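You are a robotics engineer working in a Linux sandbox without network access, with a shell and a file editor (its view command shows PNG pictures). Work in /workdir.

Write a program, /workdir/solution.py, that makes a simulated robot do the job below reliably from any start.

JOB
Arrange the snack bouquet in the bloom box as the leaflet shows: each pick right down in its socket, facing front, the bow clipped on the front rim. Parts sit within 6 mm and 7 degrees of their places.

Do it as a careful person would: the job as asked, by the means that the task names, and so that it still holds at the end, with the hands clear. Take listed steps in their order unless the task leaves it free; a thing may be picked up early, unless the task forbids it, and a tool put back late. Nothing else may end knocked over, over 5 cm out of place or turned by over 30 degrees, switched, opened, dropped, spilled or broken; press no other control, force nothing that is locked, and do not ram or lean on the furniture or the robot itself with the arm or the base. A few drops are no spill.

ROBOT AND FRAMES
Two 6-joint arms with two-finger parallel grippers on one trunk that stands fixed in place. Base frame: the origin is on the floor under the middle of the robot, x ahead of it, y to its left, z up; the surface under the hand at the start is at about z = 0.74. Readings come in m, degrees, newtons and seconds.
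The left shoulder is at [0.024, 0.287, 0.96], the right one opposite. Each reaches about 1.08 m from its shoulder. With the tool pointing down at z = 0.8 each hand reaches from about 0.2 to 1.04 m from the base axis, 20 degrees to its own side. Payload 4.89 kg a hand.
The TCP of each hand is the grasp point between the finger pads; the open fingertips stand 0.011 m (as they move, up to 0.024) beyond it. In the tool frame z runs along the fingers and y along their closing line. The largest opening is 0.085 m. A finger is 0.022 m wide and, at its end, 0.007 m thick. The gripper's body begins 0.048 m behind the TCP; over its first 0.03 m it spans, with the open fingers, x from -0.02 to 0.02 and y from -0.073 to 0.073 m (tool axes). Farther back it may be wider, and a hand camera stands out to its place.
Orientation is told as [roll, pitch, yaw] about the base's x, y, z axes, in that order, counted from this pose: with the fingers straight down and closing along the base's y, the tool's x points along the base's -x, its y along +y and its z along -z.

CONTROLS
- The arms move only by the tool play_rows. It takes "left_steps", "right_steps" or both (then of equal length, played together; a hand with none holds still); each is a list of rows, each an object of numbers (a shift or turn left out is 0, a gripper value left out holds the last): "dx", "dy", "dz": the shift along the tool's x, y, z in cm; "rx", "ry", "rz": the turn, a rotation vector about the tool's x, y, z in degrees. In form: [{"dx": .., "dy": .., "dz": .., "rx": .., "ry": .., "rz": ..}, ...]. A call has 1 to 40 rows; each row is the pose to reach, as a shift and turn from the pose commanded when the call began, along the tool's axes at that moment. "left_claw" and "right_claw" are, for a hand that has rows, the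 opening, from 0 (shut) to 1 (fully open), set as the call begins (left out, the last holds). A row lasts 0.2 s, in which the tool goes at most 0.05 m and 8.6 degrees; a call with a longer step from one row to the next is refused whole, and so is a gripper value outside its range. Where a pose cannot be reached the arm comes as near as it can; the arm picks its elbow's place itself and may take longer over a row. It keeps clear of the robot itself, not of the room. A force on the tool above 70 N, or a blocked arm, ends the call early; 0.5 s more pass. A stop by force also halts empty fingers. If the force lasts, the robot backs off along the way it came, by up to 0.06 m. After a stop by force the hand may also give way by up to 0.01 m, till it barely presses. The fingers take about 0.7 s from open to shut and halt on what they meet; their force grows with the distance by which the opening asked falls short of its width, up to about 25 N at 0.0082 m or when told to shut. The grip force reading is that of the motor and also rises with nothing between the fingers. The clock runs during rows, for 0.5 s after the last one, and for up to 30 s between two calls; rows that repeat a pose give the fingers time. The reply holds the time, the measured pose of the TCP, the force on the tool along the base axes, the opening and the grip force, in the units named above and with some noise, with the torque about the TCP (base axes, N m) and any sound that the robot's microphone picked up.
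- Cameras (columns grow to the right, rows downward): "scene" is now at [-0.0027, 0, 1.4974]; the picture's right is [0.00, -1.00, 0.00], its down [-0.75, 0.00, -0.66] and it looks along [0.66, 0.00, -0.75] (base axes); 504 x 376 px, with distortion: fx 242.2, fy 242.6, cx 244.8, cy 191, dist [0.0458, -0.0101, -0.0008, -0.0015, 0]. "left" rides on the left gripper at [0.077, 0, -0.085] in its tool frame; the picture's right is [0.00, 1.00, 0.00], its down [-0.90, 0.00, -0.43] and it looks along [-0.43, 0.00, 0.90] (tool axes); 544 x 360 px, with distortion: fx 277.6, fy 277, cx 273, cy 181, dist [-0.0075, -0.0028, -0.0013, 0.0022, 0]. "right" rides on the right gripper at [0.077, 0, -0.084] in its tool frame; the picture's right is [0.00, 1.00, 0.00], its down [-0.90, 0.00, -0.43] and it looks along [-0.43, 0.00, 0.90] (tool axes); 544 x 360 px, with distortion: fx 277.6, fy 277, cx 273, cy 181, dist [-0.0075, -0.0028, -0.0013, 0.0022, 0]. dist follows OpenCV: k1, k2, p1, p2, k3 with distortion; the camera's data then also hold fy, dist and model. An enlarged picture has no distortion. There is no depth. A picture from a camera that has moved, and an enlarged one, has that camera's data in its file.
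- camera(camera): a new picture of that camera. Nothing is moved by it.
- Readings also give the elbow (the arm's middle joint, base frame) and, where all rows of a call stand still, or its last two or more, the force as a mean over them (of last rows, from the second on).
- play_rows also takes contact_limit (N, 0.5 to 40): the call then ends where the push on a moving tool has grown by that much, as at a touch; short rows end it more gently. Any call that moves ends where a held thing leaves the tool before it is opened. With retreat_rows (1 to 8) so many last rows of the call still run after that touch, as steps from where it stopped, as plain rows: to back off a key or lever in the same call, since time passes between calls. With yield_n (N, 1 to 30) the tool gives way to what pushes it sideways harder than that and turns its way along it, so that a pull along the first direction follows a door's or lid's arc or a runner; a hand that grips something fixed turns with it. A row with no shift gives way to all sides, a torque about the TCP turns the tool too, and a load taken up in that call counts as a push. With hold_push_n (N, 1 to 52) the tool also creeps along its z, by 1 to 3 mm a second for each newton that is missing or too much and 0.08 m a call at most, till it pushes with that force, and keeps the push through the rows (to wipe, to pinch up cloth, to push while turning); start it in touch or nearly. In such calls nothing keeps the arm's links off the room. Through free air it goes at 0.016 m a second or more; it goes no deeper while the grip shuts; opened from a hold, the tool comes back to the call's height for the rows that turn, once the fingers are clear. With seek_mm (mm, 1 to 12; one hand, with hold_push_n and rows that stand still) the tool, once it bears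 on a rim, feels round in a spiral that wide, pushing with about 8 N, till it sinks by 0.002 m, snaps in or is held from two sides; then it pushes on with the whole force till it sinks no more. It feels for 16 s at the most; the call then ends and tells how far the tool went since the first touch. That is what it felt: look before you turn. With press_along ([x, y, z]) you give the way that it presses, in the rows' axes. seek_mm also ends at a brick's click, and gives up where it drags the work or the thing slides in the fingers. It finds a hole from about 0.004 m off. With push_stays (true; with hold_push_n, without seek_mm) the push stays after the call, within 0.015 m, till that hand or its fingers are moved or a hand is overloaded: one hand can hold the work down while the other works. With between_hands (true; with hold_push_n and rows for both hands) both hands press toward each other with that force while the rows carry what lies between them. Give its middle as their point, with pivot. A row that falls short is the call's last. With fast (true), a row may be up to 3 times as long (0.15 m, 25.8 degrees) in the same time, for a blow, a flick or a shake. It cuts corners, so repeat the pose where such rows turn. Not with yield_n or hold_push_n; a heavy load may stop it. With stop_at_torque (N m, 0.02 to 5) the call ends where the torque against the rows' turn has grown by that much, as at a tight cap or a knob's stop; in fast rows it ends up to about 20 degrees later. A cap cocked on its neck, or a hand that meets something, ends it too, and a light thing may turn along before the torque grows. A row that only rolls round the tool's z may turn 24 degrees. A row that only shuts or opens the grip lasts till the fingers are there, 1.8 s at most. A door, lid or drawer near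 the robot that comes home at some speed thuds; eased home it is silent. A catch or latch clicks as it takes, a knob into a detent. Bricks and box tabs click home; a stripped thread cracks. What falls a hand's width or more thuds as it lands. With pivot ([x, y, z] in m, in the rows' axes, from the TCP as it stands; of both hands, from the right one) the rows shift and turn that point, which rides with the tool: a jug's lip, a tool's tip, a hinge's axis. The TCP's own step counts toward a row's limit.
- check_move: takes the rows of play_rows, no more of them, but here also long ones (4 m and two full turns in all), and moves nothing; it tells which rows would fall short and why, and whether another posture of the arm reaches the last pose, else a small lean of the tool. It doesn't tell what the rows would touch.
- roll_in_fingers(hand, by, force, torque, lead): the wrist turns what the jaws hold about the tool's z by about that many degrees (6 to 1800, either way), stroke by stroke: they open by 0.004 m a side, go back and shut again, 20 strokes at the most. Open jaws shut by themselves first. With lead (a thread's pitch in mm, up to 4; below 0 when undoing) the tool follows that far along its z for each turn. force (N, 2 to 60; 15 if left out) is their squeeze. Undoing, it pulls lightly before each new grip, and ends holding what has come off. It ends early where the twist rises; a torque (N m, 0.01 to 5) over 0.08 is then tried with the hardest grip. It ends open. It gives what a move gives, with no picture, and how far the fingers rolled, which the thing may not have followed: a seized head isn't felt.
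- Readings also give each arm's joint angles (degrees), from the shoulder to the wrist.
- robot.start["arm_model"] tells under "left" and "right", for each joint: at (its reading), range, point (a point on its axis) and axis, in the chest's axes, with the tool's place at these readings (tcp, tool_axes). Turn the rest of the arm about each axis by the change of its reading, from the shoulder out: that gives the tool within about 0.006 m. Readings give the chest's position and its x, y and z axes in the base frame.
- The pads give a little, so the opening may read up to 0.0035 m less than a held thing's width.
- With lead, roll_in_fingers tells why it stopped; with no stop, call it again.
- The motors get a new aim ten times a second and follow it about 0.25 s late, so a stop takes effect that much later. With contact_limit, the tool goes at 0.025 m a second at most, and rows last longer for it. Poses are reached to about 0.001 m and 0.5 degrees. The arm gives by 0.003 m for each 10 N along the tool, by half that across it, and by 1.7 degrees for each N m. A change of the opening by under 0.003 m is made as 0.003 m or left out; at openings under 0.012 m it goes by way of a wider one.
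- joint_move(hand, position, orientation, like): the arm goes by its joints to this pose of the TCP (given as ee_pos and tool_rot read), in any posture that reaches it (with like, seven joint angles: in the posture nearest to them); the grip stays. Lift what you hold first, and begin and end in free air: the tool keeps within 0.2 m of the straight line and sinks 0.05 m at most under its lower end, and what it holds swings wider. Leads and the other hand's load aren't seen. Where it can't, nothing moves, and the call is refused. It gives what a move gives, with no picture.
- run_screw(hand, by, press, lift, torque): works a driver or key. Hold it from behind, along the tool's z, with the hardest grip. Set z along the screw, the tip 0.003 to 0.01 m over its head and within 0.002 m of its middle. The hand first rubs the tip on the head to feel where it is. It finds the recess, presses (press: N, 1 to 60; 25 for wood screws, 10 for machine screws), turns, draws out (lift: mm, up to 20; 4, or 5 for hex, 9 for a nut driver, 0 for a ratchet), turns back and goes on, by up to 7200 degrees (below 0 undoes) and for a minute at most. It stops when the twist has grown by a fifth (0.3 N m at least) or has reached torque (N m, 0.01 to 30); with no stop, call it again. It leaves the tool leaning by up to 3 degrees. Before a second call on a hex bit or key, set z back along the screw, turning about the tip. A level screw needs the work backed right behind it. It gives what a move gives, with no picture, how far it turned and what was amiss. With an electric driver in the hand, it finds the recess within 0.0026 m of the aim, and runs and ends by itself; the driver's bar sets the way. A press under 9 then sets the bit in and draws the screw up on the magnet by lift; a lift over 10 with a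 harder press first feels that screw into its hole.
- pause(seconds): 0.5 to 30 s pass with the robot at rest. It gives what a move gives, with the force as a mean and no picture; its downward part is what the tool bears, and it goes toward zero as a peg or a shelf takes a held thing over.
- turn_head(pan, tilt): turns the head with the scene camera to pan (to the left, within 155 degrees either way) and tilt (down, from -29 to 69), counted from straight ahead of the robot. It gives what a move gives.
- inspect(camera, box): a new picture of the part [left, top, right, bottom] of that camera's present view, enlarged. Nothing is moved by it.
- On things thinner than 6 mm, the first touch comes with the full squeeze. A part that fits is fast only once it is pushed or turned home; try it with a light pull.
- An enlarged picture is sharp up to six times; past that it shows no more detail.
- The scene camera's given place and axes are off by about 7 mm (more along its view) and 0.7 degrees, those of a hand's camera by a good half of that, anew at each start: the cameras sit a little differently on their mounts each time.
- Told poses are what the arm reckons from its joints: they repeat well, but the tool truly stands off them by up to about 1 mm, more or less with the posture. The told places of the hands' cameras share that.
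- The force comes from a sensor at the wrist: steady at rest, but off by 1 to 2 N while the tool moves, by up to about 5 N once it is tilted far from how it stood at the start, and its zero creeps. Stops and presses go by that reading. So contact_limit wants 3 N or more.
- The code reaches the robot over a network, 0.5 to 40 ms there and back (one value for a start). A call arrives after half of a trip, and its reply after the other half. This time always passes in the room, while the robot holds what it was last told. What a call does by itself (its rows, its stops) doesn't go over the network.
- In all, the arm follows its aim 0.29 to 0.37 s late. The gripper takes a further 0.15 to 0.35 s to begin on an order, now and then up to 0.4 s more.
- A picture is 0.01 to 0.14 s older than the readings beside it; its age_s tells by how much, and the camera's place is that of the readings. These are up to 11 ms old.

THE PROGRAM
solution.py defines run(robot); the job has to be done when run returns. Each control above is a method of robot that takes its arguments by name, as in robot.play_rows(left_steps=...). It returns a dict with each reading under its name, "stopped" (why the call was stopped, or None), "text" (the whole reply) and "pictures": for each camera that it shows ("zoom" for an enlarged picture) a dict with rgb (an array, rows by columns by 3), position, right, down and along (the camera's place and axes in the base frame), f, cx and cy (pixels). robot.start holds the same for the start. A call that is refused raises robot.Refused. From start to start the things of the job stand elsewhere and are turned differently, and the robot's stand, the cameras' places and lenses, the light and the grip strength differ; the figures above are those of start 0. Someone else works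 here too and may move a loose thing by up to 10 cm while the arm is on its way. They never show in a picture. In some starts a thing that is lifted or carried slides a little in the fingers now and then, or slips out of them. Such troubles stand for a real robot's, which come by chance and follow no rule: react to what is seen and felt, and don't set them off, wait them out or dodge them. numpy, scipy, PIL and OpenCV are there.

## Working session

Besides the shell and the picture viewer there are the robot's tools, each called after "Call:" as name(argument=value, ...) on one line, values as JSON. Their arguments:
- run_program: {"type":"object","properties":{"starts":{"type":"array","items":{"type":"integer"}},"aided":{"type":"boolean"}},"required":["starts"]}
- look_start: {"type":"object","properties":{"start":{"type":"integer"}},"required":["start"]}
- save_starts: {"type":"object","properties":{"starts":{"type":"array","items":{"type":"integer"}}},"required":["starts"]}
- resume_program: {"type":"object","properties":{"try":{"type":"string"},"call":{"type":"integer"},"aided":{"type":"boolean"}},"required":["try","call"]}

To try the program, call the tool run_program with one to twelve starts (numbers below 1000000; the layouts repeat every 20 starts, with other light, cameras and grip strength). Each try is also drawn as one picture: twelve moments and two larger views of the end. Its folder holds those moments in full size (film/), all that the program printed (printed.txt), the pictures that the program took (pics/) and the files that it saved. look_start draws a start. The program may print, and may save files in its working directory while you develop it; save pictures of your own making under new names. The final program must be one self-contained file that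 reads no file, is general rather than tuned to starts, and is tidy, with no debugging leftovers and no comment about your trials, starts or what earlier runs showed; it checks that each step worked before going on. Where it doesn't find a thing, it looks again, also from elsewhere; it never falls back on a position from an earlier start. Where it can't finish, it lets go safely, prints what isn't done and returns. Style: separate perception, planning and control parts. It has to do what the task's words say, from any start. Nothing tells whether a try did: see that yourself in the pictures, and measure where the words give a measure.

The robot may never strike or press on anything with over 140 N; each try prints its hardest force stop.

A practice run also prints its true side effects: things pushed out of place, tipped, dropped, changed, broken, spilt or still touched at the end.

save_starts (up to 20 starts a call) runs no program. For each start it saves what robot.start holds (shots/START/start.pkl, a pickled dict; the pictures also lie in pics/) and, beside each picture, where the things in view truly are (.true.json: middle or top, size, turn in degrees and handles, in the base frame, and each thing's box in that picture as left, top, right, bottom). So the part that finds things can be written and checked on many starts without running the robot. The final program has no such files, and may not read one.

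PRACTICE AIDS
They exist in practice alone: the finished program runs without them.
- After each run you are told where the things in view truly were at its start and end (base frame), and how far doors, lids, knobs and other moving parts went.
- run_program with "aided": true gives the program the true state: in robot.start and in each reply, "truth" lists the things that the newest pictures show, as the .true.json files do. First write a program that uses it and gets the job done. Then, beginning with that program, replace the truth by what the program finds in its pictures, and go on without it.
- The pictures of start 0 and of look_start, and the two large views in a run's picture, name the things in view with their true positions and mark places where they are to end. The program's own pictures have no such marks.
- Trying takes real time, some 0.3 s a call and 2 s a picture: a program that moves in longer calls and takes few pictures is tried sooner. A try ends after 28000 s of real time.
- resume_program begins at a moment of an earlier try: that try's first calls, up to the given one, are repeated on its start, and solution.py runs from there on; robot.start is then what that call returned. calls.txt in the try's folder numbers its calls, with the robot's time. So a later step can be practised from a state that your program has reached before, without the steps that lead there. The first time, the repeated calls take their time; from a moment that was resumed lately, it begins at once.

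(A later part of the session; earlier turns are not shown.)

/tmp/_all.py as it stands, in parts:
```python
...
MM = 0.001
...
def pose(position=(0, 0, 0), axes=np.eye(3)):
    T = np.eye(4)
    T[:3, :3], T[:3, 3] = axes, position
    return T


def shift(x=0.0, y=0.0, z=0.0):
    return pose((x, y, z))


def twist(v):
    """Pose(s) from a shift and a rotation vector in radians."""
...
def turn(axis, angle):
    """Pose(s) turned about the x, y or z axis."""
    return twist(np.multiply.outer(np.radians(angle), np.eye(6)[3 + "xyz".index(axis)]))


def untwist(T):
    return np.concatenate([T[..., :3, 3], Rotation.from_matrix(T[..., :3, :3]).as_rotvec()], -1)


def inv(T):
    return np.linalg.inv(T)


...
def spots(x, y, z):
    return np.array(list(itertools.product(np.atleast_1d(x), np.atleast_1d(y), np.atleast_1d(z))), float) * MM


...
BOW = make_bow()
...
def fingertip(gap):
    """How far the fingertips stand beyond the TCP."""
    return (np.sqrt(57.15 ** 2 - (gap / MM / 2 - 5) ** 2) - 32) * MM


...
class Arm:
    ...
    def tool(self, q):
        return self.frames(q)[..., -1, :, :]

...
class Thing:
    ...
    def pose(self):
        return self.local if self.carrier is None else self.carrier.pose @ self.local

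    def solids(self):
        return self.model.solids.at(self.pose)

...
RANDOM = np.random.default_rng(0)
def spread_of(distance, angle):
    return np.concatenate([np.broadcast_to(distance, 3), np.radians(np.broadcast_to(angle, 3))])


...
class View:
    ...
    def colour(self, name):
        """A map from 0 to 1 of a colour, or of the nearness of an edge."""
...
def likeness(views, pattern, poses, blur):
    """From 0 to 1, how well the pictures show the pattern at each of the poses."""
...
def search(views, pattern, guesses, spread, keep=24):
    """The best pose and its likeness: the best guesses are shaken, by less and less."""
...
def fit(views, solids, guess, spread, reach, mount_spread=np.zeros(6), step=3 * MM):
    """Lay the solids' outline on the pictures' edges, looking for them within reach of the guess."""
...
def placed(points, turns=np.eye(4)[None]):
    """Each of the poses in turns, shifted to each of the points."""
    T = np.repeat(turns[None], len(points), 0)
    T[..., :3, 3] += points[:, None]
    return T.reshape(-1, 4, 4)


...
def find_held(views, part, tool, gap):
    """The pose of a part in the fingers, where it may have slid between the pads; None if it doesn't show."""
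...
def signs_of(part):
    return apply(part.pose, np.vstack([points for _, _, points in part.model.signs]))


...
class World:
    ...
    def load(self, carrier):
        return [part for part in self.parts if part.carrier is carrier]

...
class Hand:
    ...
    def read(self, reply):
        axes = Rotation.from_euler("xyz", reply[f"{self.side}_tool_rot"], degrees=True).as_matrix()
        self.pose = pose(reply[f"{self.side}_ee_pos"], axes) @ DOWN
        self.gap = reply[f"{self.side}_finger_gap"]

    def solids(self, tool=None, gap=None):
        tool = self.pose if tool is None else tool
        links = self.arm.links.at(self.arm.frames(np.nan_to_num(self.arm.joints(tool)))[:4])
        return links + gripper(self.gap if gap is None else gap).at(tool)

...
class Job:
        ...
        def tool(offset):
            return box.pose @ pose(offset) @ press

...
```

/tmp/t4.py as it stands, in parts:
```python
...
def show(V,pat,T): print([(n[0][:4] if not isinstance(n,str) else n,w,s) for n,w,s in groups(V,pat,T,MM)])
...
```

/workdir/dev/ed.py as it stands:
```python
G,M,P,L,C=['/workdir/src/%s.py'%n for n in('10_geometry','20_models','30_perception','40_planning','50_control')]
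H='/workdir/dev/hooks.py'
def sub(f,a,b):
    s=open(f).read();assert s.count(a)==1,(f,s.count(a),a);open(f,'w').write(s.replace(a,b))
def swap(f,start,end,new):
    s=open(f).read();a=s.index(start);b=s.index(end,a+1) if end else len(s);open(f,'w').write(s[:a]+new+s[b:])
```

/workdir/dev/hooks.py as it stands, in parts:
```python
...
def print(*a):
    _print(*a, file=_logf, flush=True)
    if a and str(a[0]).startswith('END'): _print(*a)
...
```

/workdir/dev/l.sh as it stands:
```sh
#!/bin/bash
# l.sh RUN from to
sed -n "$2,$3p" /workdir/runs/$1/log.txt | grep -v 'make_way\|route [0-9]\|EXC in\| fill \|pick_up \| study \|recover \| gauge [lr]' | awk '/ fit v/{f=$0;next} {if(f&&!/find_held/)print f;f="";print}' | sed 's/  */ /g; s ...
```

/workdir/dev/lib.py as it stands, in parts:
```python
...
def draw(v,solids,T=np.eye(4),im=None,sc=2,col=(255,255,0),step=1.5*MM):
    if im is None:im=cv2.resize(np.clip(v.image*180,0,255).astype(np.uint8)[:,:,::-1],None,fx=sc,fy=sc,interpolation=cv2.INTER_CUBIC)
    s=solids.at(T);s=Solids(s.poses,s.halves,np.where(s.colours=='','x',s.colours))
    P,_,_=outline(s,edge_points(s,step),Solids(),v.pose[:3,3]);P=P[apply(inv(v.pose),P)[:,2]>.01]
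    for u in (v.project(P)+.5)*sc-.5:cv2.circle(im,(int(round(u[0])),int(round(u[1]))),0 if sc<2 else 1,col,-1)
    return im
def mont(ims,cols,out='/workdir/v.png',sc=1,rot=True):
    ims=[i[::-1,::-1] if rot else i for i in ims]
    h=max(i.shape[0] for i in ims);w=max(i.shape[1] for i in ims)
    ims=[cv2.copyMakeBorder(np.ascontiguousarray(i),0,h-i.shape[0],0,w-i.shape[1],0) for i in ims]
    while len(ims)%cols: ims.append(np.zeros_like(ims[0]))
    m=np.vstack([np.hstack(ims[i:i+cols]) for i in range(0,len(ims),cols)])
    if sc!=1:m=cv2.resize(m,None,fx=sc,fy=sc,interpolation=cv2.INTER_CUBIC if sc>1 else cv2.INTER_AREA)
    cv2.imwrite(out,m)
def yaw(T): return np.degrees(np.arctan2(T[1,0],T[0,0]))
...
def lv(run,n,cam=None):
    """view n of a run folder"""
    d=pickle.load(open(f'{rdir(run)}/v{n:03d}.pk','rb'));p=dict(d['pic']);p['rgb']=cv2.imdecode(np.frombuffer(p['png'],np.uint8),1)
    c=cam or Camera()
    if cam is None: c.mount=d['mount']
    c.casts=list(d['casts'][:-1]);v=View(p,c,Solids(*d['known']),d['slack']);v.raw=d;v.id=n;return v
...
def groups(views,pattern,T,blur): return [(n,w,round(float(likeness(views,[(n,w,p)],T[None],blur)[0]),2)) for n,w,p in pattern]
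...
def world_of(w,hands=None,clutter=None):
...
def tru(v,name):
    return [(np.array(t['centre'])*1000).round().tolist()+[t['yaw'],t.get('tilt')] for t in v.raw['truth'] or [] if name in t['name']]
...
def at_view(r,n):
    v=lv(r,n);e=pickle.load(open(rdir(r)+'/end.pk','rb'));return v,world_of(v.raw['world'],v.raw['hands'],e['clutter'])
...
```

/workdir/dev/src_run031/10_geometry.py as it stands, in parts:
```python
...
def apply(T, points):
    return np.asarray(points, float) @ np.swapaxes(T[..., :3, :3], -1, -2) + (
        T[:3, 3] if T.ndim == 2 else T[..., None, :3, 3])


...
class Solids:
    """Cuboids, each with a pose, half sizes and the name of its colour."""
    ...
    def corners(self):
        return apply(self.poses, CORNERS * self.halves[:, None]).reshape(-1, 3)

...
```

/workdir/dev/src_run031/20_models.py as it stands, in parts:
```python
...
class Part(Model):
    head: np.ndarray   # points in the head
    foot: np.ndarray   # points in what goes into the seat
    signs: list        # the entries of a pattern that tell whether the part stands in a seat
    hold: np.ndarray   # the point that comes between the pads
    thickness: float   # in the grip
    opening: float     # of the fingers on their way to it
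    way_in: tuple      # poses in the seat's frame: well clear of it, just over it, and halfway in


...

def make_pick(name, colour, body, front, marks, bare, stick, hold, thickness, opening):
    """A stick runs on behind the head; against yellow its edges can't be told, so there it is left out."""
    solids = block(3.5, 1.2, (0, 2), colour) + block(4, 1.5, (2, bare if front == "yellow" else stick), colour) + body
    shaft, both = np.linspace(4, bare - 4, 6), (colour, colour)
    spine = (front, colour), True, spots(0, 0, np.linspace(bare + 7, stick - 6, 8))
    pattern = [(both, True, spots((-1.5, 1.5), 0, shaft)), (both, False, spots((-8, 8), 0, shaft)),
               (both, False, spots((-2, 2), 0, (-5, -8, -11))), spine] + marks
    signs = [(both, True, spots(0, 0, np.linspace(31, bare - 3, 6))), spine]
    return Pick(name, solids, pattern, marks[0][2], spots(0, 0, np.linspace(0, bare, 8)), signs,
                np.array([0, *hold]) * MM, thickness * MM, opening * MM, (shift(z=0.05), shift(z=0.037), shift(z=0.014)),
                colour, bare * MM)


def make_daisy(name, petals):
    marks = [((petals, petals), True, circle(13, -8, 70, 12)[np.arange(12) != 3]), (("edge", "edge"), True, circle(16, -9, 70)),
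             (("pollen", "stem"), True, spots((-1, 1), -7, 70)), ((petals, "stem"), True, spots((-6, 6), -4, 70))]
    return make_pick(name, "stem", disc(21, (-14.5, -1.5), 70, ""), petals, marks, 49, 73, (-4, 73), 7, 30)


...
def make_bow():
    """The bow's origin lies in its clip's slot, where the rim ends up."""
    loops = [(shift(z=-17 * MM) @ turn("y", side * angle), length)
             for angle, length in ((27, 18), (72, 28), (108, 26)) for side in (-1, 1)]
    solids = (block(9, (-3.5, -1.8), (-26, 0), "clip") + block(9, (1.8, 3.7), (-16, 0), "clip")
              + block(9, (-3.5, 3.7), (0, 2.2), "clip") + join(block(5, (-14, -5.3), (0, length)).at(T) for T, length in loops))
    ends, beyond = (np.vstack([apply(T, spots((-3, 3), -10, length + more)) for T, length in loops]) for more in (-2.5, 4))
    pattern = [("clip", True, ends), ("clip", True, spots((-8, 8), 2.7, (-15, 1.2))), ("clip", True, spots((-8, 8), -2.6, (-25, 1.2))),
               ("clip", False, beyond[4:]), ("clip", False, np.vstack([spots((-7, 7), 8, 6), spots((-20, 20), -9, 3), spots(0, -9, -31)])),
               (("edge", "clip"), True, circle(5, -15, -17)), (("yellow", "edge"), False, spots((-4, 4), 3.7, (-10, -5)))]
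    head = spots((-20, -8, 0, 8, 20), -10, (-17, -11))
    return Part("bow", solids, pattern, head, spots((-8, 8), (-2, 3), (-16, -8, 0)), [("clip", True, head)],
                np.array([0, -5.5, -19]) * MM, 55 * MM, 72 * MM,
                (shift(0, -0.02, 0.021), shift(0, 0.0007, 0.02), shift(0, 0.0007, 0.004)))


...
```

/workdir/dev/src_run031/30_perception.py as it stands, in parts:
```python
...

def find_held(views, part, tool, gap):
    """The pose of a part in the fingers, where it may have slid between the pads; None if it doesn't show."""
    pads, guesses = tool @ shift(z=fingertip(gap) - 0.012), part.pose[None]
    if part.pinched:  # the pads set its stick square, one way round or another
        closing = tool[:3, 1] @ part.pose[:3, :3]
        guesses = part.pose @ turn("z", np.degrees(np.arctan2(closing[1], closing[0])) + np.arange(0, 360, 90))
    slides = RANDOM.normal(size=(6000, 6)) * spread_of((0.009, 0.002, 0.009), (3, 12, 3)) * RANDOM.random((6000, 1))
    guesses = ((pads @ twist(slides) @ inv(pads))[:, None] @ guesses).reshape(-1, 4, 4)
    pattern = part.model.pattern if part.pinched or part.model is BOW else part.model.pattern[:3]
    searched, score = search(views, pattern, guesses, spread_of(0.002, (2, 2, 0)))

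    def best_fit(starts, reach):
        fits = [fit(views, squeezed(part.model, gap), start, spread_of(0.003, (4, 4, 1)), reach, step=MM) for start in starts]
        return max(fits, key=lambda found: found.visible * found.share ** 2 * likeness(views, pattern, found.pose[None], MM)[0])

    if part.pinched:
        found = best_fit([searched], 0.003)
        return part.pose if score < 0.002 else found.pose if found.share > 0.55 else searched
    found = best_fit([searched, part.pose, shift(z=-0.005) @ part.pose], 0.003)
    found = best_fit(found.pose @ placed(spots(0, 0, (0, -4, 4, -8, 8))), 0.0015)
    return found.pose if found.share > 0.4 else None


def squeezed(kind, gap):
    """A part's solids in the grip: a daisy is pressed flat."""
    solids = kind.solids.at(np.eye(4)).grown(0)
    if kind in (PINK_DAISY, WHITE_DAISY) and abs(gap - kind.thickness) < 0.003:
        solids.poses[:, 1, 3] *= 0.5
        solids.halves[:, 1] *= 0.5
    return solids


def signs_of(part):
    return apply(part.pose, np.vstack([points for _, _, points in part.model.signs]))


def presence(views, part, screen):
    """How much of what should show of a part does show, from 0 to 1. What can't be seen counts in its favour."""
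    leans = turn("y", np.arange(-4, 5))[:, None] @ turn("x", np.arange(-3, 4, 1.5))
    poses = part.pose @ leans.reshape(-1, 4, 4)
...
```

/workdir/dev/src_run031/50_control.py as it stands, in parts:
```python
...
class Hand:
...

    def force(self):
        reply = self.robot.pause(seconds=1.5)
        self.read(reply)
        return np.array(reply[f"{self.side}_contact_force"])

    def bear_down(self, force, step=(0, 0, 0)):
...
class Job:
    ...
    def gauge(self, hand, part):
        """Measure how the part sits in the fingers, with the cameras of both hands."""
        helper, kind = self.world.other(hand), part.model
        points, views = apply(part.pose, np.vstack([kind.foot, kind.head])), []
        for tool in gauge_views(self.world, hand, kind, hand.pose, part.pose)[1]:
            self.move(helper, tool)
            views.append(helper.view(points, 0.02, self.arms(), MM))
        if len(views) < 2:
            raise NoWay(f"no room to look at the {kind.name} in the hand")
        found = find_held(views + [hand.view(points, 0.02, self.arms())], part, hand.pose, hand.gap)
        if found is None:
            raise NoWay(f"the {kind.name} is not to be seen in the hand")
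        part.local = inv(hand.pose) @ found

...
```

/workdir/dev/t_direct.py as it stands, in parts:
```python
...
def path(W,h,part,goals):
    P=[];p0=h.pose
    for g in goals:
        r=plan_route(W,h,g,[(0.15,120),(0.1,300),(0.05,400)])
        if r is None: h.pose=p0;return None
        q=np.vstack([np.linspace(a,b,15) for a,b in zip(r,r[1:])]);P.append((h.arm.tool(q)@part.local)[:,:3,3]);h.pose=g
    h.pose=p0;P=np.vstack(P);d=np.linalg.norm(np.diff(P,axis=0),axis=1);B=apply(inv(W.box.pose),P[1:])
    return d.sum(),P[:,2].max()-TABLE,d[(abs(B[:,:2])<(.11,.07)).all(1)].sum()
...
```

View /workdir/v.png

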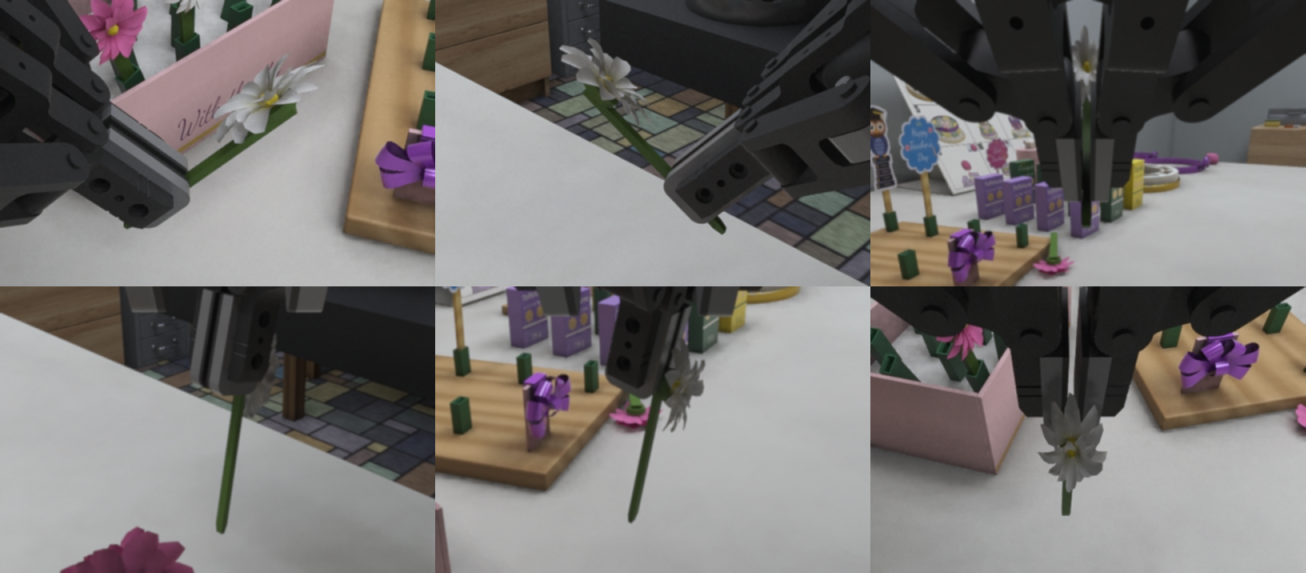

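```bash
cd /workdir && sed -n 1,175p src/30_perception.py; cat dev/t_held.py | head -40
```

```text
# ======================================================================================
# Perception
# ======================================================================================

# Each colour is one or more ranges: middle hue, its spread, least and most saturation, least and most brightness.
COLOURS = {
    "socket": [(203, 36, 0.16, 9, 0, 9)], "holder": [(228, 50, 0.16, 9, 0, 9)], "stem": [(248, 22, 0.3, 9, 0, 9)],
    "yellow": [(272, 12, 0.6, 9, 0, 9)], "pollen": [(280, 18, 0.3, 9, 0.2, 9)], "stick": [(287, 10, 0.25, 1.1, 0.15, 9)],
    "wood": [(306, 15, 0.22, 1.0, 0.1, 9)], "box": [(12, 34, 0.11, 0.6, 0.1, 9)], "petal": [(27, 24, 0.35, 9, 0.1, 9)],
    "note": [(35, 45, 0.07, 0.6, 0.2, 9)], "clip": [(56, 20, 0.4, 9, 0, 9)], "blue": [(147, 30, 0.25, 9, 0.1, 9)],
    "wrapper": [(60, 45, 0.055, 9, 0.15, 9), (200, 40, 0.07, 0.4, 0.4, 9)], "plain": [(0, 999, 0, 0.16, 0.35, 9)],
    "ink": [(0, 999, 0, 0.3, 0, 0.55), (115, 50, 0.15, 9, 0, 9)],
}
LEVEL = np.array([1, 1, 0, 0, 0, 1.0])
RANDOM = np.random.default_rng(0)


def spread_of(distance, angle):
    return np.concatenate([np.broadcast_to(distance, 3), np.radians(np.broadcast_to(angle, 3))])


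def ramp(value, zero, one):
    return np.clip((value - zero) / (one - zero + 1e-9), 0, 1)


def sample(image, pixels):
    """The image at pixels (rows x columns x 2), and 0 outside it."""
    return np.concatenate([cv2.remap(image, part.astype(np.float32), None, cv2.INTER_LINEAR)
                           for part in np.array_split(pixels, 1 + len(pixels) // 30000)])


def white_of(rgb):
    """The colour that the brighter grey parts of a picture have, or None."""
    pixels = cv2.blur(rgb, (3, 3))[::3, ::3].reshape(-1, 3) + 8.0
    grey = pixels[(np.abs(np.log(pixels / pixels[:, 1:2])).max(1) < 0.22) & (pixels[:, 1] > 70) & (pixels.max(1) < 258)]
    if len(grey) < 0.1 * len(pixels):
        return None
    return np.median(grey[grey[:, 1] >= np.percentile(grey[:, 1], 40)], 0)


class Camera:
    """What is learnt about a camera: how it sits on its mount, and its colour cast."""

    def __init__(self):
        self.mount, self.casts = np.eye(4), []

    def balanced(self, rgb):
        white = white_of(rgb)
        if white is not None:
            self.casts.append(white / white[1])
        cast = np.median(self.casts, 0) if self.casts else np.ones(3)
        return ((rgb + 8.0) / cast / (190 if white is None else white[1])).astype(np.float32)


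class View:
    """An undistorted picture, with the camera's pose and the solids that may stand in its way."""

    def __init__(self, picture, camera, known, slack=0.4 * MM):
        axes = Rotation.from_matrix(np.column_stack([picture[k] for k in ("right", "down", "along")])).as_matrix()
        self.told, self.camera, self.known, self.slack = pose(picture["position"], axes), camera, known, slack
        self.f, self.centre = picture["f"], np.array([picture["cx"], picture["cy"]])
        self.image = cv2.GaussianBlur(camera.balanced(picture["rgb"]), (0, 0), 0.8)
        red, blue = (np.log(self.image[..., k] / self.image[..., 1]) for k in (0, 2))
        self.hue, self.saturation = np.degrees(np.arctan2(blue, red)), np.hypot(red, blue)
        self.maps = {}
        self.free = self.outside(known)

    @property
    def pose(self):
        return self.told @ self.camera.mount

    def pixels(self, local):
        """Where points of the camera's frame show."""
        return np.clip(self.f * local[..., :2] / np.maximum(local[..., 2:], 1e-4) + self.centre, -9e3, 9e3)

    def project(self, points):
        return self.pixels(apply(inv(self.pose), points))

    def outside(self, solids):
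        """A map that is 1 where none of the solids shows."""
        free = np.ones(self.hue.shape, np.float32)
        for corners in apply(inv(self.pose) @ solids.poses, CORNERS * solids.halves[:, None]):
            if corners[:, 2].min() > 0.004:
                cv2.fillConvexPoly(free, cv2.convexHull(np.round(self.pixels(corners)).astype(np.int32)), 0)
        return free

    def masked(self, solids):
        """This view, with the parts left out where the solids show."""
        view = copy.copy(self)
        view.free, view.maps = self.free * self.outside(solids), {}
        return view

    def colour(self, name):
        """A map from 0 to 1 of a colour, or of the nearness of an edge."""
        if name == "edge" and name not in self.maps:
            smooth = cv2.GaussianBlur(np.log(self.image), (0, 0), 0.8)
            steep = np.hypot(*np.gradient(smooth, axis=(0, 1))).max(2)
            self.maps[name] = cv2.dilate(ramp(steep, 0.012, 0.024), np.ones((3, 3)))
        if name not in self.maps:
            brightness = self.image.max(2)
            self.maps[name] = np.max([
                ramp(np.abs((self.hue - hue + 180) % 360 - 180), spread, 0.55 * spread)
                * ramp(self.saturation, 0.8 * least - 1e-3, 1.2 * least) * ramp(self.saturation, 1.15 * most, 0.85 * most)
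                * ramp(brightness, 0.8 * dark, 1.2 * dark) * ramp(brightness, 1.2 * bright, 0.8 * bright)
                for hue, spread, least, most, dark, bright in COLOURS[name]], 0)
        return self.maps[name].astype(np.float32, copy=False)

    def evidence(self, name, blur):
        """Two channels, blurred by so many pixels: the colour where the view is free, and where it is free."""
        key = name, int(np.ceil(blur))
        if key not in self.maps:
            self.maps[key] = cv2.GaussianBlur(np.dstack([self.colour(name) * self.free, self.free]), (0, 0), key[1])
        return self.maps[key]


def sides(colours, T):
    """The colours of a pattern's entry, each with how far a camera that has the model at T can see it."""
    if isinstance(colours, str):
        return [(colours, np.ones(T.shape[:-2]))]
    front = (T[..., :3, 1] * unit(T[..., :3, 3])).sum(-1)
    return [(name, ramp(sign * front, 0.1, 0.3)) for name, sign in zip(colours, (1, -1))]


def likeness(views, pattern, poses, blur):
    """From 0 to 1, how well the pictures show the pattern at each of the poses."""
    if len(poses) > 20000:
        return np.concatenate([likeness(views, pattern, part, blur) for part in np.array_split(poses, 1 + len(poses) // 20000)])
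    cameras = [(inv(view.pose) @ poses).astype(np.float32) for view in views]
    score = np.ones(len(poses))
    for colours, wanted, points in pattern:
        total = 0
        for view, T in zip(views, cameras):
            pixels, width = view.pixels(apply(T, points)), blur * view.f / max(np.median(T[:, 2, 3]), 0.1)
            for name, weight in sides(colours, T):
                total = total + weight * sample(view.evidence(name, width), pixels).sum(1).T
        found, seen = total
        doubt = 0.1 * len(points) * len(views)
        score *= 0.03 + 0.97 * ((found if wanted else seen - found) + (0.1 if wanted else 0.7) * doubt) / (seen + doubt)
        if wanted:
            lowest = poses[:, 2, 3] + (poses[:, 2, :3] @ points.T).min(1)
            score *= 0.1 + 0.9 * ramp(lowest + blur, TABLE - 0.008, TABLE - 0.002)
    return score


def likeliest(views, pattern, poses, blur, count):
    return poses[np.argsort(-likeness(views, pattern, poses, blur))[:count]]


def search(views, pattern, guesses, spread, keep=24):
    """The best pose and its likeness: the best guesses are shaken, by less and less."""
    blur = spread[0] / 2
    best, middle = likeliest(views, pattern, guesses, blur, keep), pose(pattern[0][2].mean(0))
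    for scale in (1, 0.8, 0.6, 0.4, 0.25, 0.15):
        steps = RANDOM.normal(size=(len(best), 2400 // len(best), 6)) * spread * scale
        steps[:, 0] = 0
        tries = best[:, None] @ middle @ twist(steps) @ inv(middle)
        scores = likeness(views, pattern, tries.reshape(-1, 4, 4), blur * scale).reshape(tries.shape[:2])
        order = np.argsort(-scores.max(1))[:max(3, 2 * len(best) // 3)]
        best = tries[order, scores.argmax(1)[order]]
    return best[0], scores.max()


def edge_points(solids, step):
    """Points on the coloured cuboids' edges: place, direction, the normals of both faces, and the cuboid."""
    rows = []
    for index in np.flatnonzero(solids.colours != ""):
        T, half = solids.poses[index], solids.halves[index]
        for a, sign_b, sign_c in itertools.product(range(3), (-1, 1), (-1, 1)):
            b, c, n = (a + 1) % 3, (a + 2) % 3, int(np.clip(2 * half[a] / step, 1, 30))
            along, one, other = T[:3, a], sign_b * T[:3, b], sign_c * T[:3, c]
            rows += [(T[:3, 3] + half[b] * one + half[c] * other + t * half[a] * along, along, one, other, index)
                     for t in (2 * np.arange(n) + 1) / n - 1]
    return [np.array(column) for column in zip(*rows)]
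exec(open('/workdir/dev/lib.py').read())
_s=search
def search(*a,**k):
    global SC
    r=_s(*a,**k);SC=r[1];return r
G=pickle.load(open('/workdir/dev/gauges.pk','rb'))
for g in G[int(sys.argv[1])::int(sys.argv[2])]:
    V=[lv(g['run'],n) for n in range(g['a'],g['b']+1)];d=V[-1].raw;W=world_of(d['world'],d['hands']);h=[h for h in W.hands if h.side==g['side']][0];p=W.load(h)[0]
    t=time.time();T=find_held(V,p,h.pose,h.gap);t=time.time()-t
    tag='%s %d %s ok=%d pin=%d sh=%.2f'%(g['run'][-2:],g['a'],g['kind'],g['ok'],p.pinched,g['share'])
    tag+=" sc=%.2f"%SC
    if T is None: print(tag,'NONE');continue
    e=untwist(inv(h.pose@g['after'])@T);C=p.model.solids.corners();mid=apply(T,(C.min(0)+C.max(0))/2)
    tr=[np.linalg.norm(mid-x['centre']) for v in V for x in v.raw['truth'] or [] if x['name'].startswith(g['kind'].replace('bow','clip-on'))]
    if abs(e[:2]).max()>.0006 or abs(e[2])>.002 or abs(e[3:]).max()>.04 or p.pinched: print(tag,e[:3]*1000,np.degrees(e[3:]),'true %.1f'%(1000*min(tr,default=9)),'%.0fs'%t,flush=True)
```

```bash
cd /workdir && cat > /tmp/a.py <<'E'
exec(open('/workdir/dev/lib.py').read())
r='031_start86'
V=[lv(r,n) for n in (53,54,55)];v,W=at_view(r,55);h=W.hands[0];p=W.load(h)[0]
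pads=h.pose@shift(z=fingertip(h.gap)-.012)
closing=h.pose[:3,1]@p.pose[:3,:3];print(closing,[t for t in V[0].raw['truth'] if 'white' in t['name']])
ims=[]
for a in (0,90,180,270):
    g=p.pose@turn('z',a)
    sl=RANDOM.normal(size=(6000,6))*spread_of((0.009,0.002,0.009),(3,12,3))*RANDOM.random((6000,1))
    T,s=search(V,p.model.pattern,pads@twist(sl)@inv(pads)@g,spread_of(.002,(2,2,0)))
    f=fit(V,p.model.solids,T,spread_of(.003,(4,4,1)),.003,step=MM)
    print(a,round(s,3),[x[2] for x in groups(V,p.model.pattern,T,MM/3)],round(f.share,2),(untwist(inv(g)@T)*[1e3,1e3,1e3,57,57,57]).round(1))
    if a==0: ims=[draw(v,p.model.solids,T,sc=1) for v in V]
ims+=[np.dstack([(v.colour('stem')*255*(.4+.6*v.free)).astype(np.uint8)]*2+[(60*(1-v.free)).astype(np.uint8)]) for v in V]
mont(ims,3,sc=.8)
E
python3 /tmp/a.py
```

```text
[-1.   -0.02  0.  ] [{'name': 'white daisy pick', 'centre': [0.618, -0.072, 0.823], 'size': [0.042, 0.016, 0.091], 'yaw': -17.0, 'tilt': 6, 'foot_top_z': [0.776, 0.871]}, {'name': 'white daisy pick', 'centre': [0.465, -0.157, 0.892], 'size': [0.042, 0.016, 0.091], 'yaw': -150.0, 'tilt': 45, 'foot_top_z': [0.854, 0.93]}]
0 0.039 [0.47, 0.91, 0.97, 0.57, 0.66, 0.78, 0.4, 0.52] 0.53 [ 2.1 -4.1 -2.6 -6.3 -5.8 -0. ]
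90 0.052 [0.63, 0.91, 0.94, 0.82, 0.72, 0.66, 0.42, 0.46] 0.2 [-5.6  5.9  3.8  6.4  8.9 -1.8]
180 0.021 [0.64, 0.93, 0.97, 0.36, 0.6, 0.62, 0.54, 0.4] 0.52 [-1.2 -7.6  1.6 -9.7  4.  -1.9]
270 0.032 [0.53, 0.89, 0.94, 0.58, 0.74, 0.52, 0.46, 0.59] 0.41 [ 13.3   2.4  -0.8   5.4 -18.    2.2]
```

View /workdir/v.png

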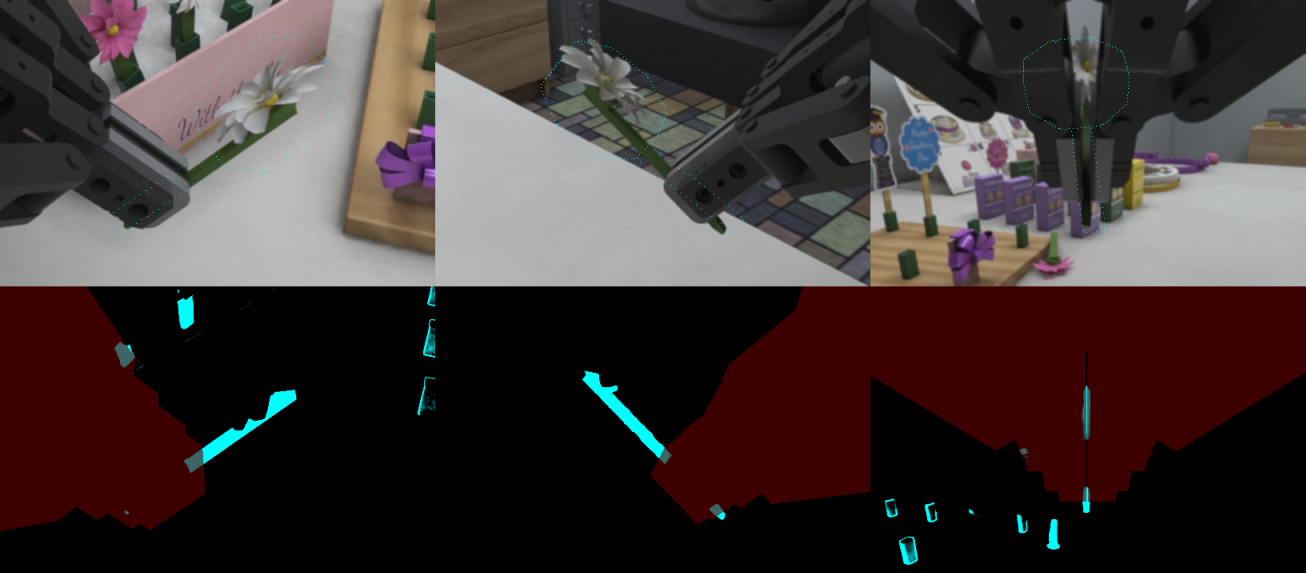

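```bash
cd /workdir && cat > dev/t_pinched.py <<'E'
exec(open('/workdir/dev/lib.py').read())
_s=search
def search(*a,**k):
    r=_s(*a,**k);SC.append(round(float(r[1]),2));return r
def cases(pat):
    for r in sorted(glob.glob('/workdir/runs/'+pat)):
        if not glob.glob(r+'/end.pk'): continue
        h=0
        for l in open(r+'/log.txt'):
            h=1 if ' hand_over ' in l else 0 if ' set_in ' in l else h
            m=re.search(r'find_held v(\d+)-(\d+) (.*) -> ',l)
            if m and h: yield r,int(m[1]),int(m[2]),m[3]
C=[c for p in ('02[5689]*','03[1-9]*') for c in cases(p)];out=[]
for r,a,b,name in C[int(sys.argv[1])::int(sys.argv[2])]:
    V=[lv(r,n) for n in range(a,b+1)];d=V[-1].raw;W=world_of(d['world'],d['hands']);h=[h for h in W.hands if h.side==d['cam']][0];p=W.load(h)[0]
    SC=[];T=find_held(V,p,h.pose,h.gap);K=p.model.solids.corners();mid=apply(T,(K.min(0)+K.max(0))/2)
    tr=[x for v in V for x in v.raw['truth'] or [] if x['name'].startswith(name)]
    if not tr: continue
    t=min(tr,key=lambda x:np.linalg.norm(mid-x['centre']));e=np.linalg.norm(mid-t['centre'])*1000
    if e>50: continue
    dy=(yaw(T)-t['yaw']+180)%360-180;dt=np.degrees(np.arccos(T[2,2]))-t['tilt'];u=np.degrees(untwist(inv(p.pose)@T)[5])
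    out.append((r[-11:],a,name,round(h.gap*1000,1),round(e,1),round(dy),round(dt),round(u),SC))
pickle.dump(out,open('/tmp/pin%s.pk'%sys.argv[1],'wb'))
E
cat > dev/t_pinched.sh <<'E'
cd /workdir; export OMP_NUM_THREADS=1; python3 dev/t_pinched.py 0 2 & python3 dev/t_pinched.py 1 2; wait
python3 - <<'F'
import pickle,numpy as np
o=pickle.load(open('/tmp/pin0.pk','rb'))+pickle.load(open('/tmp/pin1.pk','rb'))
for k in ('pink','white','owl','coco','wafer','money'):
    a=np.abs([x[4:7] for x in o if x[2].startswith(k)]);print(k,len(a),np.median(a,0),np.percentile(a,90,axis=0).round(1),np.median([max(x[8]) for x in o if x[2].startswith(k)]))
for x in sorted(o):
    if x[4]>7 or abs(x[5])>20 or abs(x[6])>8 or abs(x[7])>40: print(*x)
F
E
time bash dev/t_pinched.sh; grep -n 'def inv' -A6 src/10_geometry.py; grep -n 'inv *=\|import' src/10_geometry.py
```

```text
pink 61 [2.1 2.  2. ] [3.3 4.  4. ] 0.09
white 32 [2. 2. 2.] [3.7 5.9 4.9] 0.135
owl 13 [1.8 1.  0. ] [4.1 5.  0. ] 0.31
coco 36 [1. 1. 0.] [1.8 6.5 1. ] 0.37
wafer 5 [1.6 1.  0. ] [2.6 2.8 0. ] 0.32
money 13 [1.8 1.  0. ] [2.6 6.6 0.8] 0.42
/025_start2 44 white daisy 4.6 7.9 78 -4 54 [0.05]
/025_start2 47 white daisy 4.6 1.3 6 2 -79 [0.11]
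/025_start2 189 coconut 8.0 1.7 -1 -2 -54 [0.31]
/025_start4 136 white daisy 2.3 2.4 0 0 -61 [0.21]
/025_start6 80 pink daisy 4.1 3.6 -90 -1 -83 [0.01]
/025_start7 85 pink daisy 2.4 0.8 1 0 -62 [0.36]
025_start13 74 pink daisy 3.8 9.2 -12 13 -23 [0.03]
025_start18 253 money 2.7 1.5 0 0 60 [0.26]
026_start33 65 pink daisy 3.6 6.6 0 -10 -3 [0.05]
026_start40 205 coconut 37.3 5.7 59 -1 65 [0.24]
026_start40 208 coconut 37.3 2.0 -22 0 -83 [0.28]
029_start76 57 pink daisy 3.7 1.9 6 -10 -5 [0.03]
029_start78 349 money 2.9 1.6 0 -1 61 [0.48]
029_start79 131 coconut 2.7 1.7 -2 1 46 [0.17]
031_start86 53 white daisy 4.0 11.1 97 10 93 [0.05]
53:def inv(T):
54-    return np.linalg.inv(T)
55-
56-
57-def apply(T, points):
58-    return np.asarray(points, float) @ np.swapaxes(T[..., :3, :3], -1, -2) + (
59-        T[:3, 3] if T.ndim == 2 else T[..., None, :3, 3])
6:import contextlib
7:import copy
8:import itertools
9:from dataclasses import dataclass
11:import cv2
12:import numpy as np
13:from scipy.sparse.csgraph import dijkstra
14:from scipy.spatial.transform import Rotation
real	1m4.531s
user	2m6.509s
sys	0m0.800s
```

```bash
cd /workdir && cat > /tmp/e.py <<'E'
import sys; sys.path.insert(0,'/workdir/dev')
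from ed import *
swap(P,'def find_held(','def signs_of(','''def find_held(views, part, tool, gap):
    """The pose of a part in the fingers, where it may have slid between the pads; None if it doesn't show."""
    kind, pads = part.model, tool @ shift(z=fingertip(gap) - 0.012)
    guesses = squared(part, pads, gap) if part.pinched else part.pose[None]
    solids, pattern = squeezed(kind, tool[:3, 1] @ guesses[0, :3, :3], gap)
    pattern = pattern if part.pinched or kind is BOW else pattern[:3]
    slides = RANDOM.normal(size=(6000, 6)) * spread_of((0.009, 0.002, 0.009), (3, 12, 3)) * RANDOM.random((6000, 1))
    guesses = ((pads @ twist(slides) @ inv(pads))[:, None] @ guesses).reshape(-1, 4, 4)
    searched, score = search(views, pattern, guesses, spread_of(0.002, (2, 2, 0)))

    def best_fit(starts, reach):
        fits = [fit(views, solids, start, spread_of(0.003, (4, 4, 1)), reach, step=MM) for start in starts]
        return max(fits, key=lambda found: found.visible * found.share ** 2 * likeness(views, pattern, found.pose[None], MM)[0])

    if part.pinched:
        found = best_fit([searched], 0.003)
        return part.pose if score < 0.002 else found.pose if found.share > 0.55 else searched
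    found = best_fit([searched, part.pose, shift(z=-0.005) @ part.pose], 0.003)
    found = best_fit(found.pose @ placed(spots(0, 0, (0, -4, 4, -8, 8))), 0.0015)
    return found.pose if found.share > 0.4 else None


def squared(pick, pads, gap):
    """The poses that a pinched pick may have turned to: the pads set it square, and on the stick their gap tells which way."""
    local = inv(pick.pose) @ pads
    by_faces = gap < 0.0057 * pick.model.give if local[2, 3] < pick.model.bare else abs(local[1, 1]) > 0.7
    turns = turn("z", np.degrees(np.arctan2(local[1, 1], local[0, 1])) + 90 * by_faces + np.array([0, 180]))
    return pick.pose @ turns[turns[:, 0, 0] > -0.5]


def squeezed(kind, closing, gap):
    """A part's solids and pattern in a grip that closes along one of its axes."""
    scale = np.where((np.abs(closing) == np.abs(closing).max()) & (0.003 < gap < 0.01), kind.give, 1)
    poses = pose(kind.solids.poses[:, :3, 3] * scale, kind.solids.poses[:, :3, :3])
    return (Solids(poses, kind.solids.halves * scale, kind.solids.colours),
            [(colours, wanted, points * scale) for colours, wanted, points in kind.pattern])


''')
sub(M,'''    opening: float     # of the fingers on their way to it
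''','''    opening: float     # of the fingers on their way to it
    give: float        # the share of its width that it keeps in a grip
''')
sub(M,'hold, thickness, opening):\n    """A stick','hold, thickness, opening, give=1.0):\n    """A stick')
sub(M,'''thickness * MM, opening * MM, (shift(z=0.05), shift(z=0.037), shift(z=0.014)),
                colour, bare * MM)''','''thickness * MM, opening * MM, give,
                (shift(z=0.05), shift(z=0.037), shift(z=0.014)), colour, bare * MM)''')
sub(M,'(-4, 73), 7, 30)','(-4, 73), 7, 30, 0.5)')
sub(M,'55 * MM, 72 * MM,\n','55 * MM, 72 * MM, 1.0,\n')
E
python3 /tmp/e.py; sed -n 22,50p src/10_geometry.py
```

```text
CORNERS = np.array(list(itertools.product((-1, 1), repeat=3)), float)


def pose(position=(0, 0, 0), axes=np.eye(3)):
    T = np.eye(4)
    T[:3, :3], T[:3, 3] = axes, position
    return T


def shift(x=0.0, y=0.0, z=0.0):
    return pose((x, y, z))


def twist(v):
    """Pose(s) from a shift and a rotation vector in radians."""
    v = np.asarray(v, float)
    T = np.tile(np.eye(4), v.shape[:-1] + (1, 1))
    T[..., :3, :3] = Rotation.from_rotvec(v[..., 3:].reshape(-1, 3)).as_matrix().reshape(v.shape[:-1] + (3, 3))
    T[..., :3, 3] = v[..., :3]
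    return T


def turn(axis, angle):
    """Pose(s) turned about the x, y or z axis."""
    return twist(np.multiply.outer(np.radians(angle), np.eye(6)[3 + "xyz".index(axis)]))


def untwist(T):
    return np.concatenate([T[..., :3, 3], Rotation.from_matrix(T[..., :3, :3]).as_rotvec()], -1)
```

```bash
cd /workdir && cat > /tmp/e.py <<'E'
import sys; sys.path.insert(0,'/workdir/dev')
from ed import *
sub(P,'''    poses = pose(kind.solids.poses[:, :3, 3] * scale, kind.solids.poses[:, :3, :3])
''','''    poses = kind.solids.poses.copy()
    poses[:, :3, 3] *= scale
''')
E
python3 /tmp/e.py; bash dev/t_pinched.sh; grep -h -A0 'gauge moved' -B1 runs/031*/log.txt | grep -A1 'daisy' | grep -o 'gap [0-9.]\{3\}' | sort | uniq -c | tr '\n' ' '
```

```text
pink 61 [1.6 1.  0. ] [3.5 2.  1. ] 0.22
white 32 [1.4 1.  0. ] [2.9 2.  0. ] 0.23
owl 13 [1.8 1.  0. ] [4.1 4.6 0. ] 0.31
coco 36 [1.  1.5 0. ] [2.  9.5 1. ] 0.37
wafer 5 [1.6 1.  0. ] [2.6 2.8 0. ] 0.32
money 13 [1.8 1.  0. ] [2.6 6.6 0.8] 0.42
/025_start2 47 white daisy 4.6 0.7 5 0 -80 [0.16]
/025_start2 189 coconut 8.0 6.6 30 4 35 [0.09]
/025_start4 136 white daisy 2.3 2.4 0 0 -60 [0.21]
/025_start7 85 pink daisy 2.4 0.8 1 0 -62 [0.36]
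025_start13 74 pink daisy 3.8 8.9 -9 8 -22 [0.05]
025_start18 253 money 2.7 1.5 0 0 60 [0.26]
026_start40 208 coconut 37.3 6.7 63 1 5 [0.21]
029_start78 349 money 2.9 1.6 0 -1 61 [0.48]
029_start79 131 coconut 2.7 1.7 -2 1 46 [0.17]
      2 gap 3.5       5 gap 3.6       1 gap 3.7       3 gap 3.9       9 gap 4.0       4 gap 7.0       1 gap 7.1       4 gap 7.2      10 gap 7.5      13 gap 7.6       9 gap 7.7       4 gap 7.9       4 gap 8.0       3 gap 8.1       1 gap 8.4 
```

```bash
cd /workdir && cat > /tmp/a.py <<'E'
exec(open('/workdir/dev/lib.py').read())
r='/workdir/runs/025_start2'
V=[lv(r,n) for n in (189,190,191)];v,W=at_view(r,191);h=[h for h in W.hands if W.load(h)][0];p=W.load(h)[0]
pads=h.pose@shift(z=fingertip(h.gap)-.012);print((inv(p.pose)@pads).round(3),h.gap,tru(V[0],'coco'))
T=find_held(V,p,h.pose,h.gap)
mont([draw(v,p.model.solids,T,sc=1) for v in V],3,sc=.8)
E
python3 /tmp/a.py
```

```text
[[ 0.01 -0.82  0.58 -0.01]
 [ 0.01 -0.58 -0.82  0.  ]
 [ 1.    0.01  0.    0.01]
 [ 0.    0.    0.    1.  ]] 0.008 [[437.0, -135.0, 951.0, -3.0, 44], [520.0, 46.0, 852.0, -63.0, 24]]
```

View /workdir/v.png

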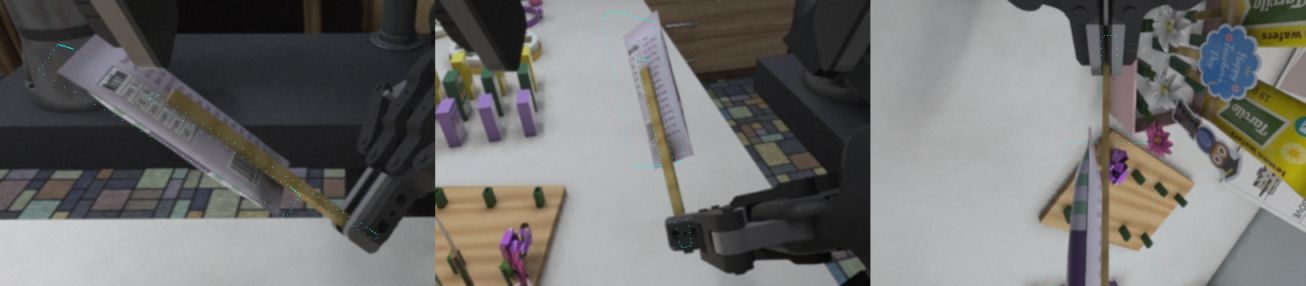

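```bash
cd /workdir && cat > /tmp/e.py <<'E'
import sys; sys.path.insert(0,'/workdir/dev')
from ed import *
sub(C,'''    def force(self):
        reply = self.robot.pause(seconds=1.5)
        self.read(reply)
        return np.array(reply[f"{self.side}_contact_force"])
''','''    def pause(self, seconds):
        reply = self.robot.pause(seconds=seconds)
        self.read(reply)
        return reply

    def force(self):
        return np.array(self.pause(1.5)[f"{self.side}_contact_force"])
''')
sub(C,'''        found = find_held(views''','''        hand.pause(0.5)
        found = find_held(views''')
E
python3 /tmp/e.py; for x in 78:298 79:136 79:276 81:93 84:371 87:417 86:349; do r=031_start${x%:*}; n=${x#*:}; echo "== $r"; dev/l.sh $r $((n-13)) $((n+26)) 100 | grep 'force\|touch\|Trouble\|gauge moved' | sed 's/ F \[.*//; s/^ *[0-9]* //' | tr '\n' ';'; echo; done; sed -n 258,272p runs/031_start98/log.txt | cut -c1-130
```

```text
== 031_start78
gauge moved [0.87 0.08 0.66] [ 0.01 -0.09 0.6 ] gap 1.1;force [-0.3 0.1 0.7];force [0.1 1.1 0.1];force [-0.1 0.3 0.4];force [-0.5 0.3 -0.4];Trouble: the money did not go into its seat.;gauge moved [-10.82 0.08 -1.94] [-0.04 2.97 -0.99] gap 1.1;force [0.4 0. 0.6];force [0. 1.2 4. ];touch, left [0.73 0.23 9.79];
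== 031_start79
gauge moved [ 2.13 -2.16 2.26] [-0.02 0.36 0.68] gap 7.6;force [ 0.4 -0.3 0.7];touch, left [-8.47 -0.12 13.68];Trouble: the pink daisy did not go into its seat.;gauge moved [-0.79 0.25 -1.08] [0.13 0.51 0.74] gap 7.6;force [0.6 0.1 0.5];force [-1.3 3.3 3.5];touch, left [-5.88 -0.34 7.9 ];
== 031_start79
gauge moved [-0.81 -1.39 -5.53] [0.01 0.33 1.09] gap 9.2;force [-0.4 -0.5 -0.1];touch, left [ 0.04 -0.13 13.4 ];Trouble: the wafer did not go into its seat.;gauge moved [1.27 2.06 0.74] [ 0.69 -0.46 -0.77] gap 9.2;force [-0.8 -0.4 -0.3];force [-0.4 -0.3 3.4];touch, left [-0.08 0.05 9.43];
== 031_start81
gauge moved [ 2.3 -2.59 -0.4 ] [-0.31 0.04 0.94] gap 7.7;force [ 1.2 -0.4 -0.2];touch, left [-7.28 0.42 11.37];Trouble: the pink daisy did not go into its seat.;gauge moved [-1.88 -0.59 0.01] [-0.71 0.66 0. ] gap 7.7;force [ 0.8 -0.9 -0.7];force [ 1.1 -3.7 2.5];touch, left [-5.54 -0.44 6.56];
== 031_start84
gauge moved [0.07 1.34 1.66] [0.06 0.22 0.42] gap 1.2;force [-1.5 -1.1 -1.2];force [-1.8 -0.5 -0.3];force [-1.1 -1. -0.5];force [-1.6 -0.8 -1. ];Trouble: the money did not go into its seat.;gauge moved [-12.38 -0.03 -1.43] [ 0.13 3.36 -0.01] gap 1.2;force [-2.2 -0.7 -0.6];force [-1.8 0.3 3. ];touch, left [ 0.13 0.09 10.57];touch, left [-1.04 -0.37 8.29];
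== 031_start87
gauge moved [1.33 1.31 2.3 ] [ 0.21 -0.24 0.23] gap 1.3;force [-1.1 0.8 -0.4];force [-1.7 0.4 -0.6];touch, left [ 0.07 -0.44 3.47];force [-1.5 0.8 -1.1];force [-0.8 0.7 -1.5];Trouble: the money did not go into its seat.;gauge moved [-14.34 -0.11 -6.16] [-0. 3.69 1.3 ] gap 1.3;force [-1.5 0.4 -0.4];force [-1.3 2.9 3.7];touch, left [0.05 0.19 9.32];
== 031_start86
gauge moved [-3.83 -0.44 -2.15] [-0.16 2.78 1.37] gap 7.5;force [ 0.2 0.3 -1.3];touch, left [-5.04 0.59 17.3 ];Trouble: the white daisy did not go into its seat.;gauge moved [ 1.94 -0.93 -4.27] [-0.16 -0.34 -0.3 ] gap 7.5;force [ 0.4 0.2 -1.2];force [1.7 0.1 1.6];touch, left [-2.39 -0.28 8.61];
 1033 c446    gauge moved [ 0.05 -0.97  0.16] [-0.45 -0.32 -0.1 ] gap 14.0
 1044 c450    fit v99-99 -> Fit([583.56 -66.26 740.  ] -89.0 sh 0.90 n 191) 
 1044 c450    route None 0.15 0.4s [26.15 12.26]
 1044 c450    route None 0.1 1.0s [26.15 12.26]
 1047 c451    route None 0.1 1.0s [26.15 12.26]
 1047 c451    route None 0.05 1.7s [26.15 12.26]
 1047 c451    route None 0.0 1.6s [26.15 12.26]
 1047 c451    EXC in set_in NoWay no free way for the left hand
 1047 c451   EXC in fill NoWay no free way for the left hand
Trouble: no free way for the left hand.
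 1053 c452  closed left 14.0 45.1 [-0.3, -0.6, -0.9]
 1053 c452  fill coconut
 1053 c452   set_in left coconut
 1059 c454    gauge left coconut
 1066 c459     fit v100-102 -> Fit([ 438.56 -210.1   800.78] -149.9 sh 0.97 n 189) 
```

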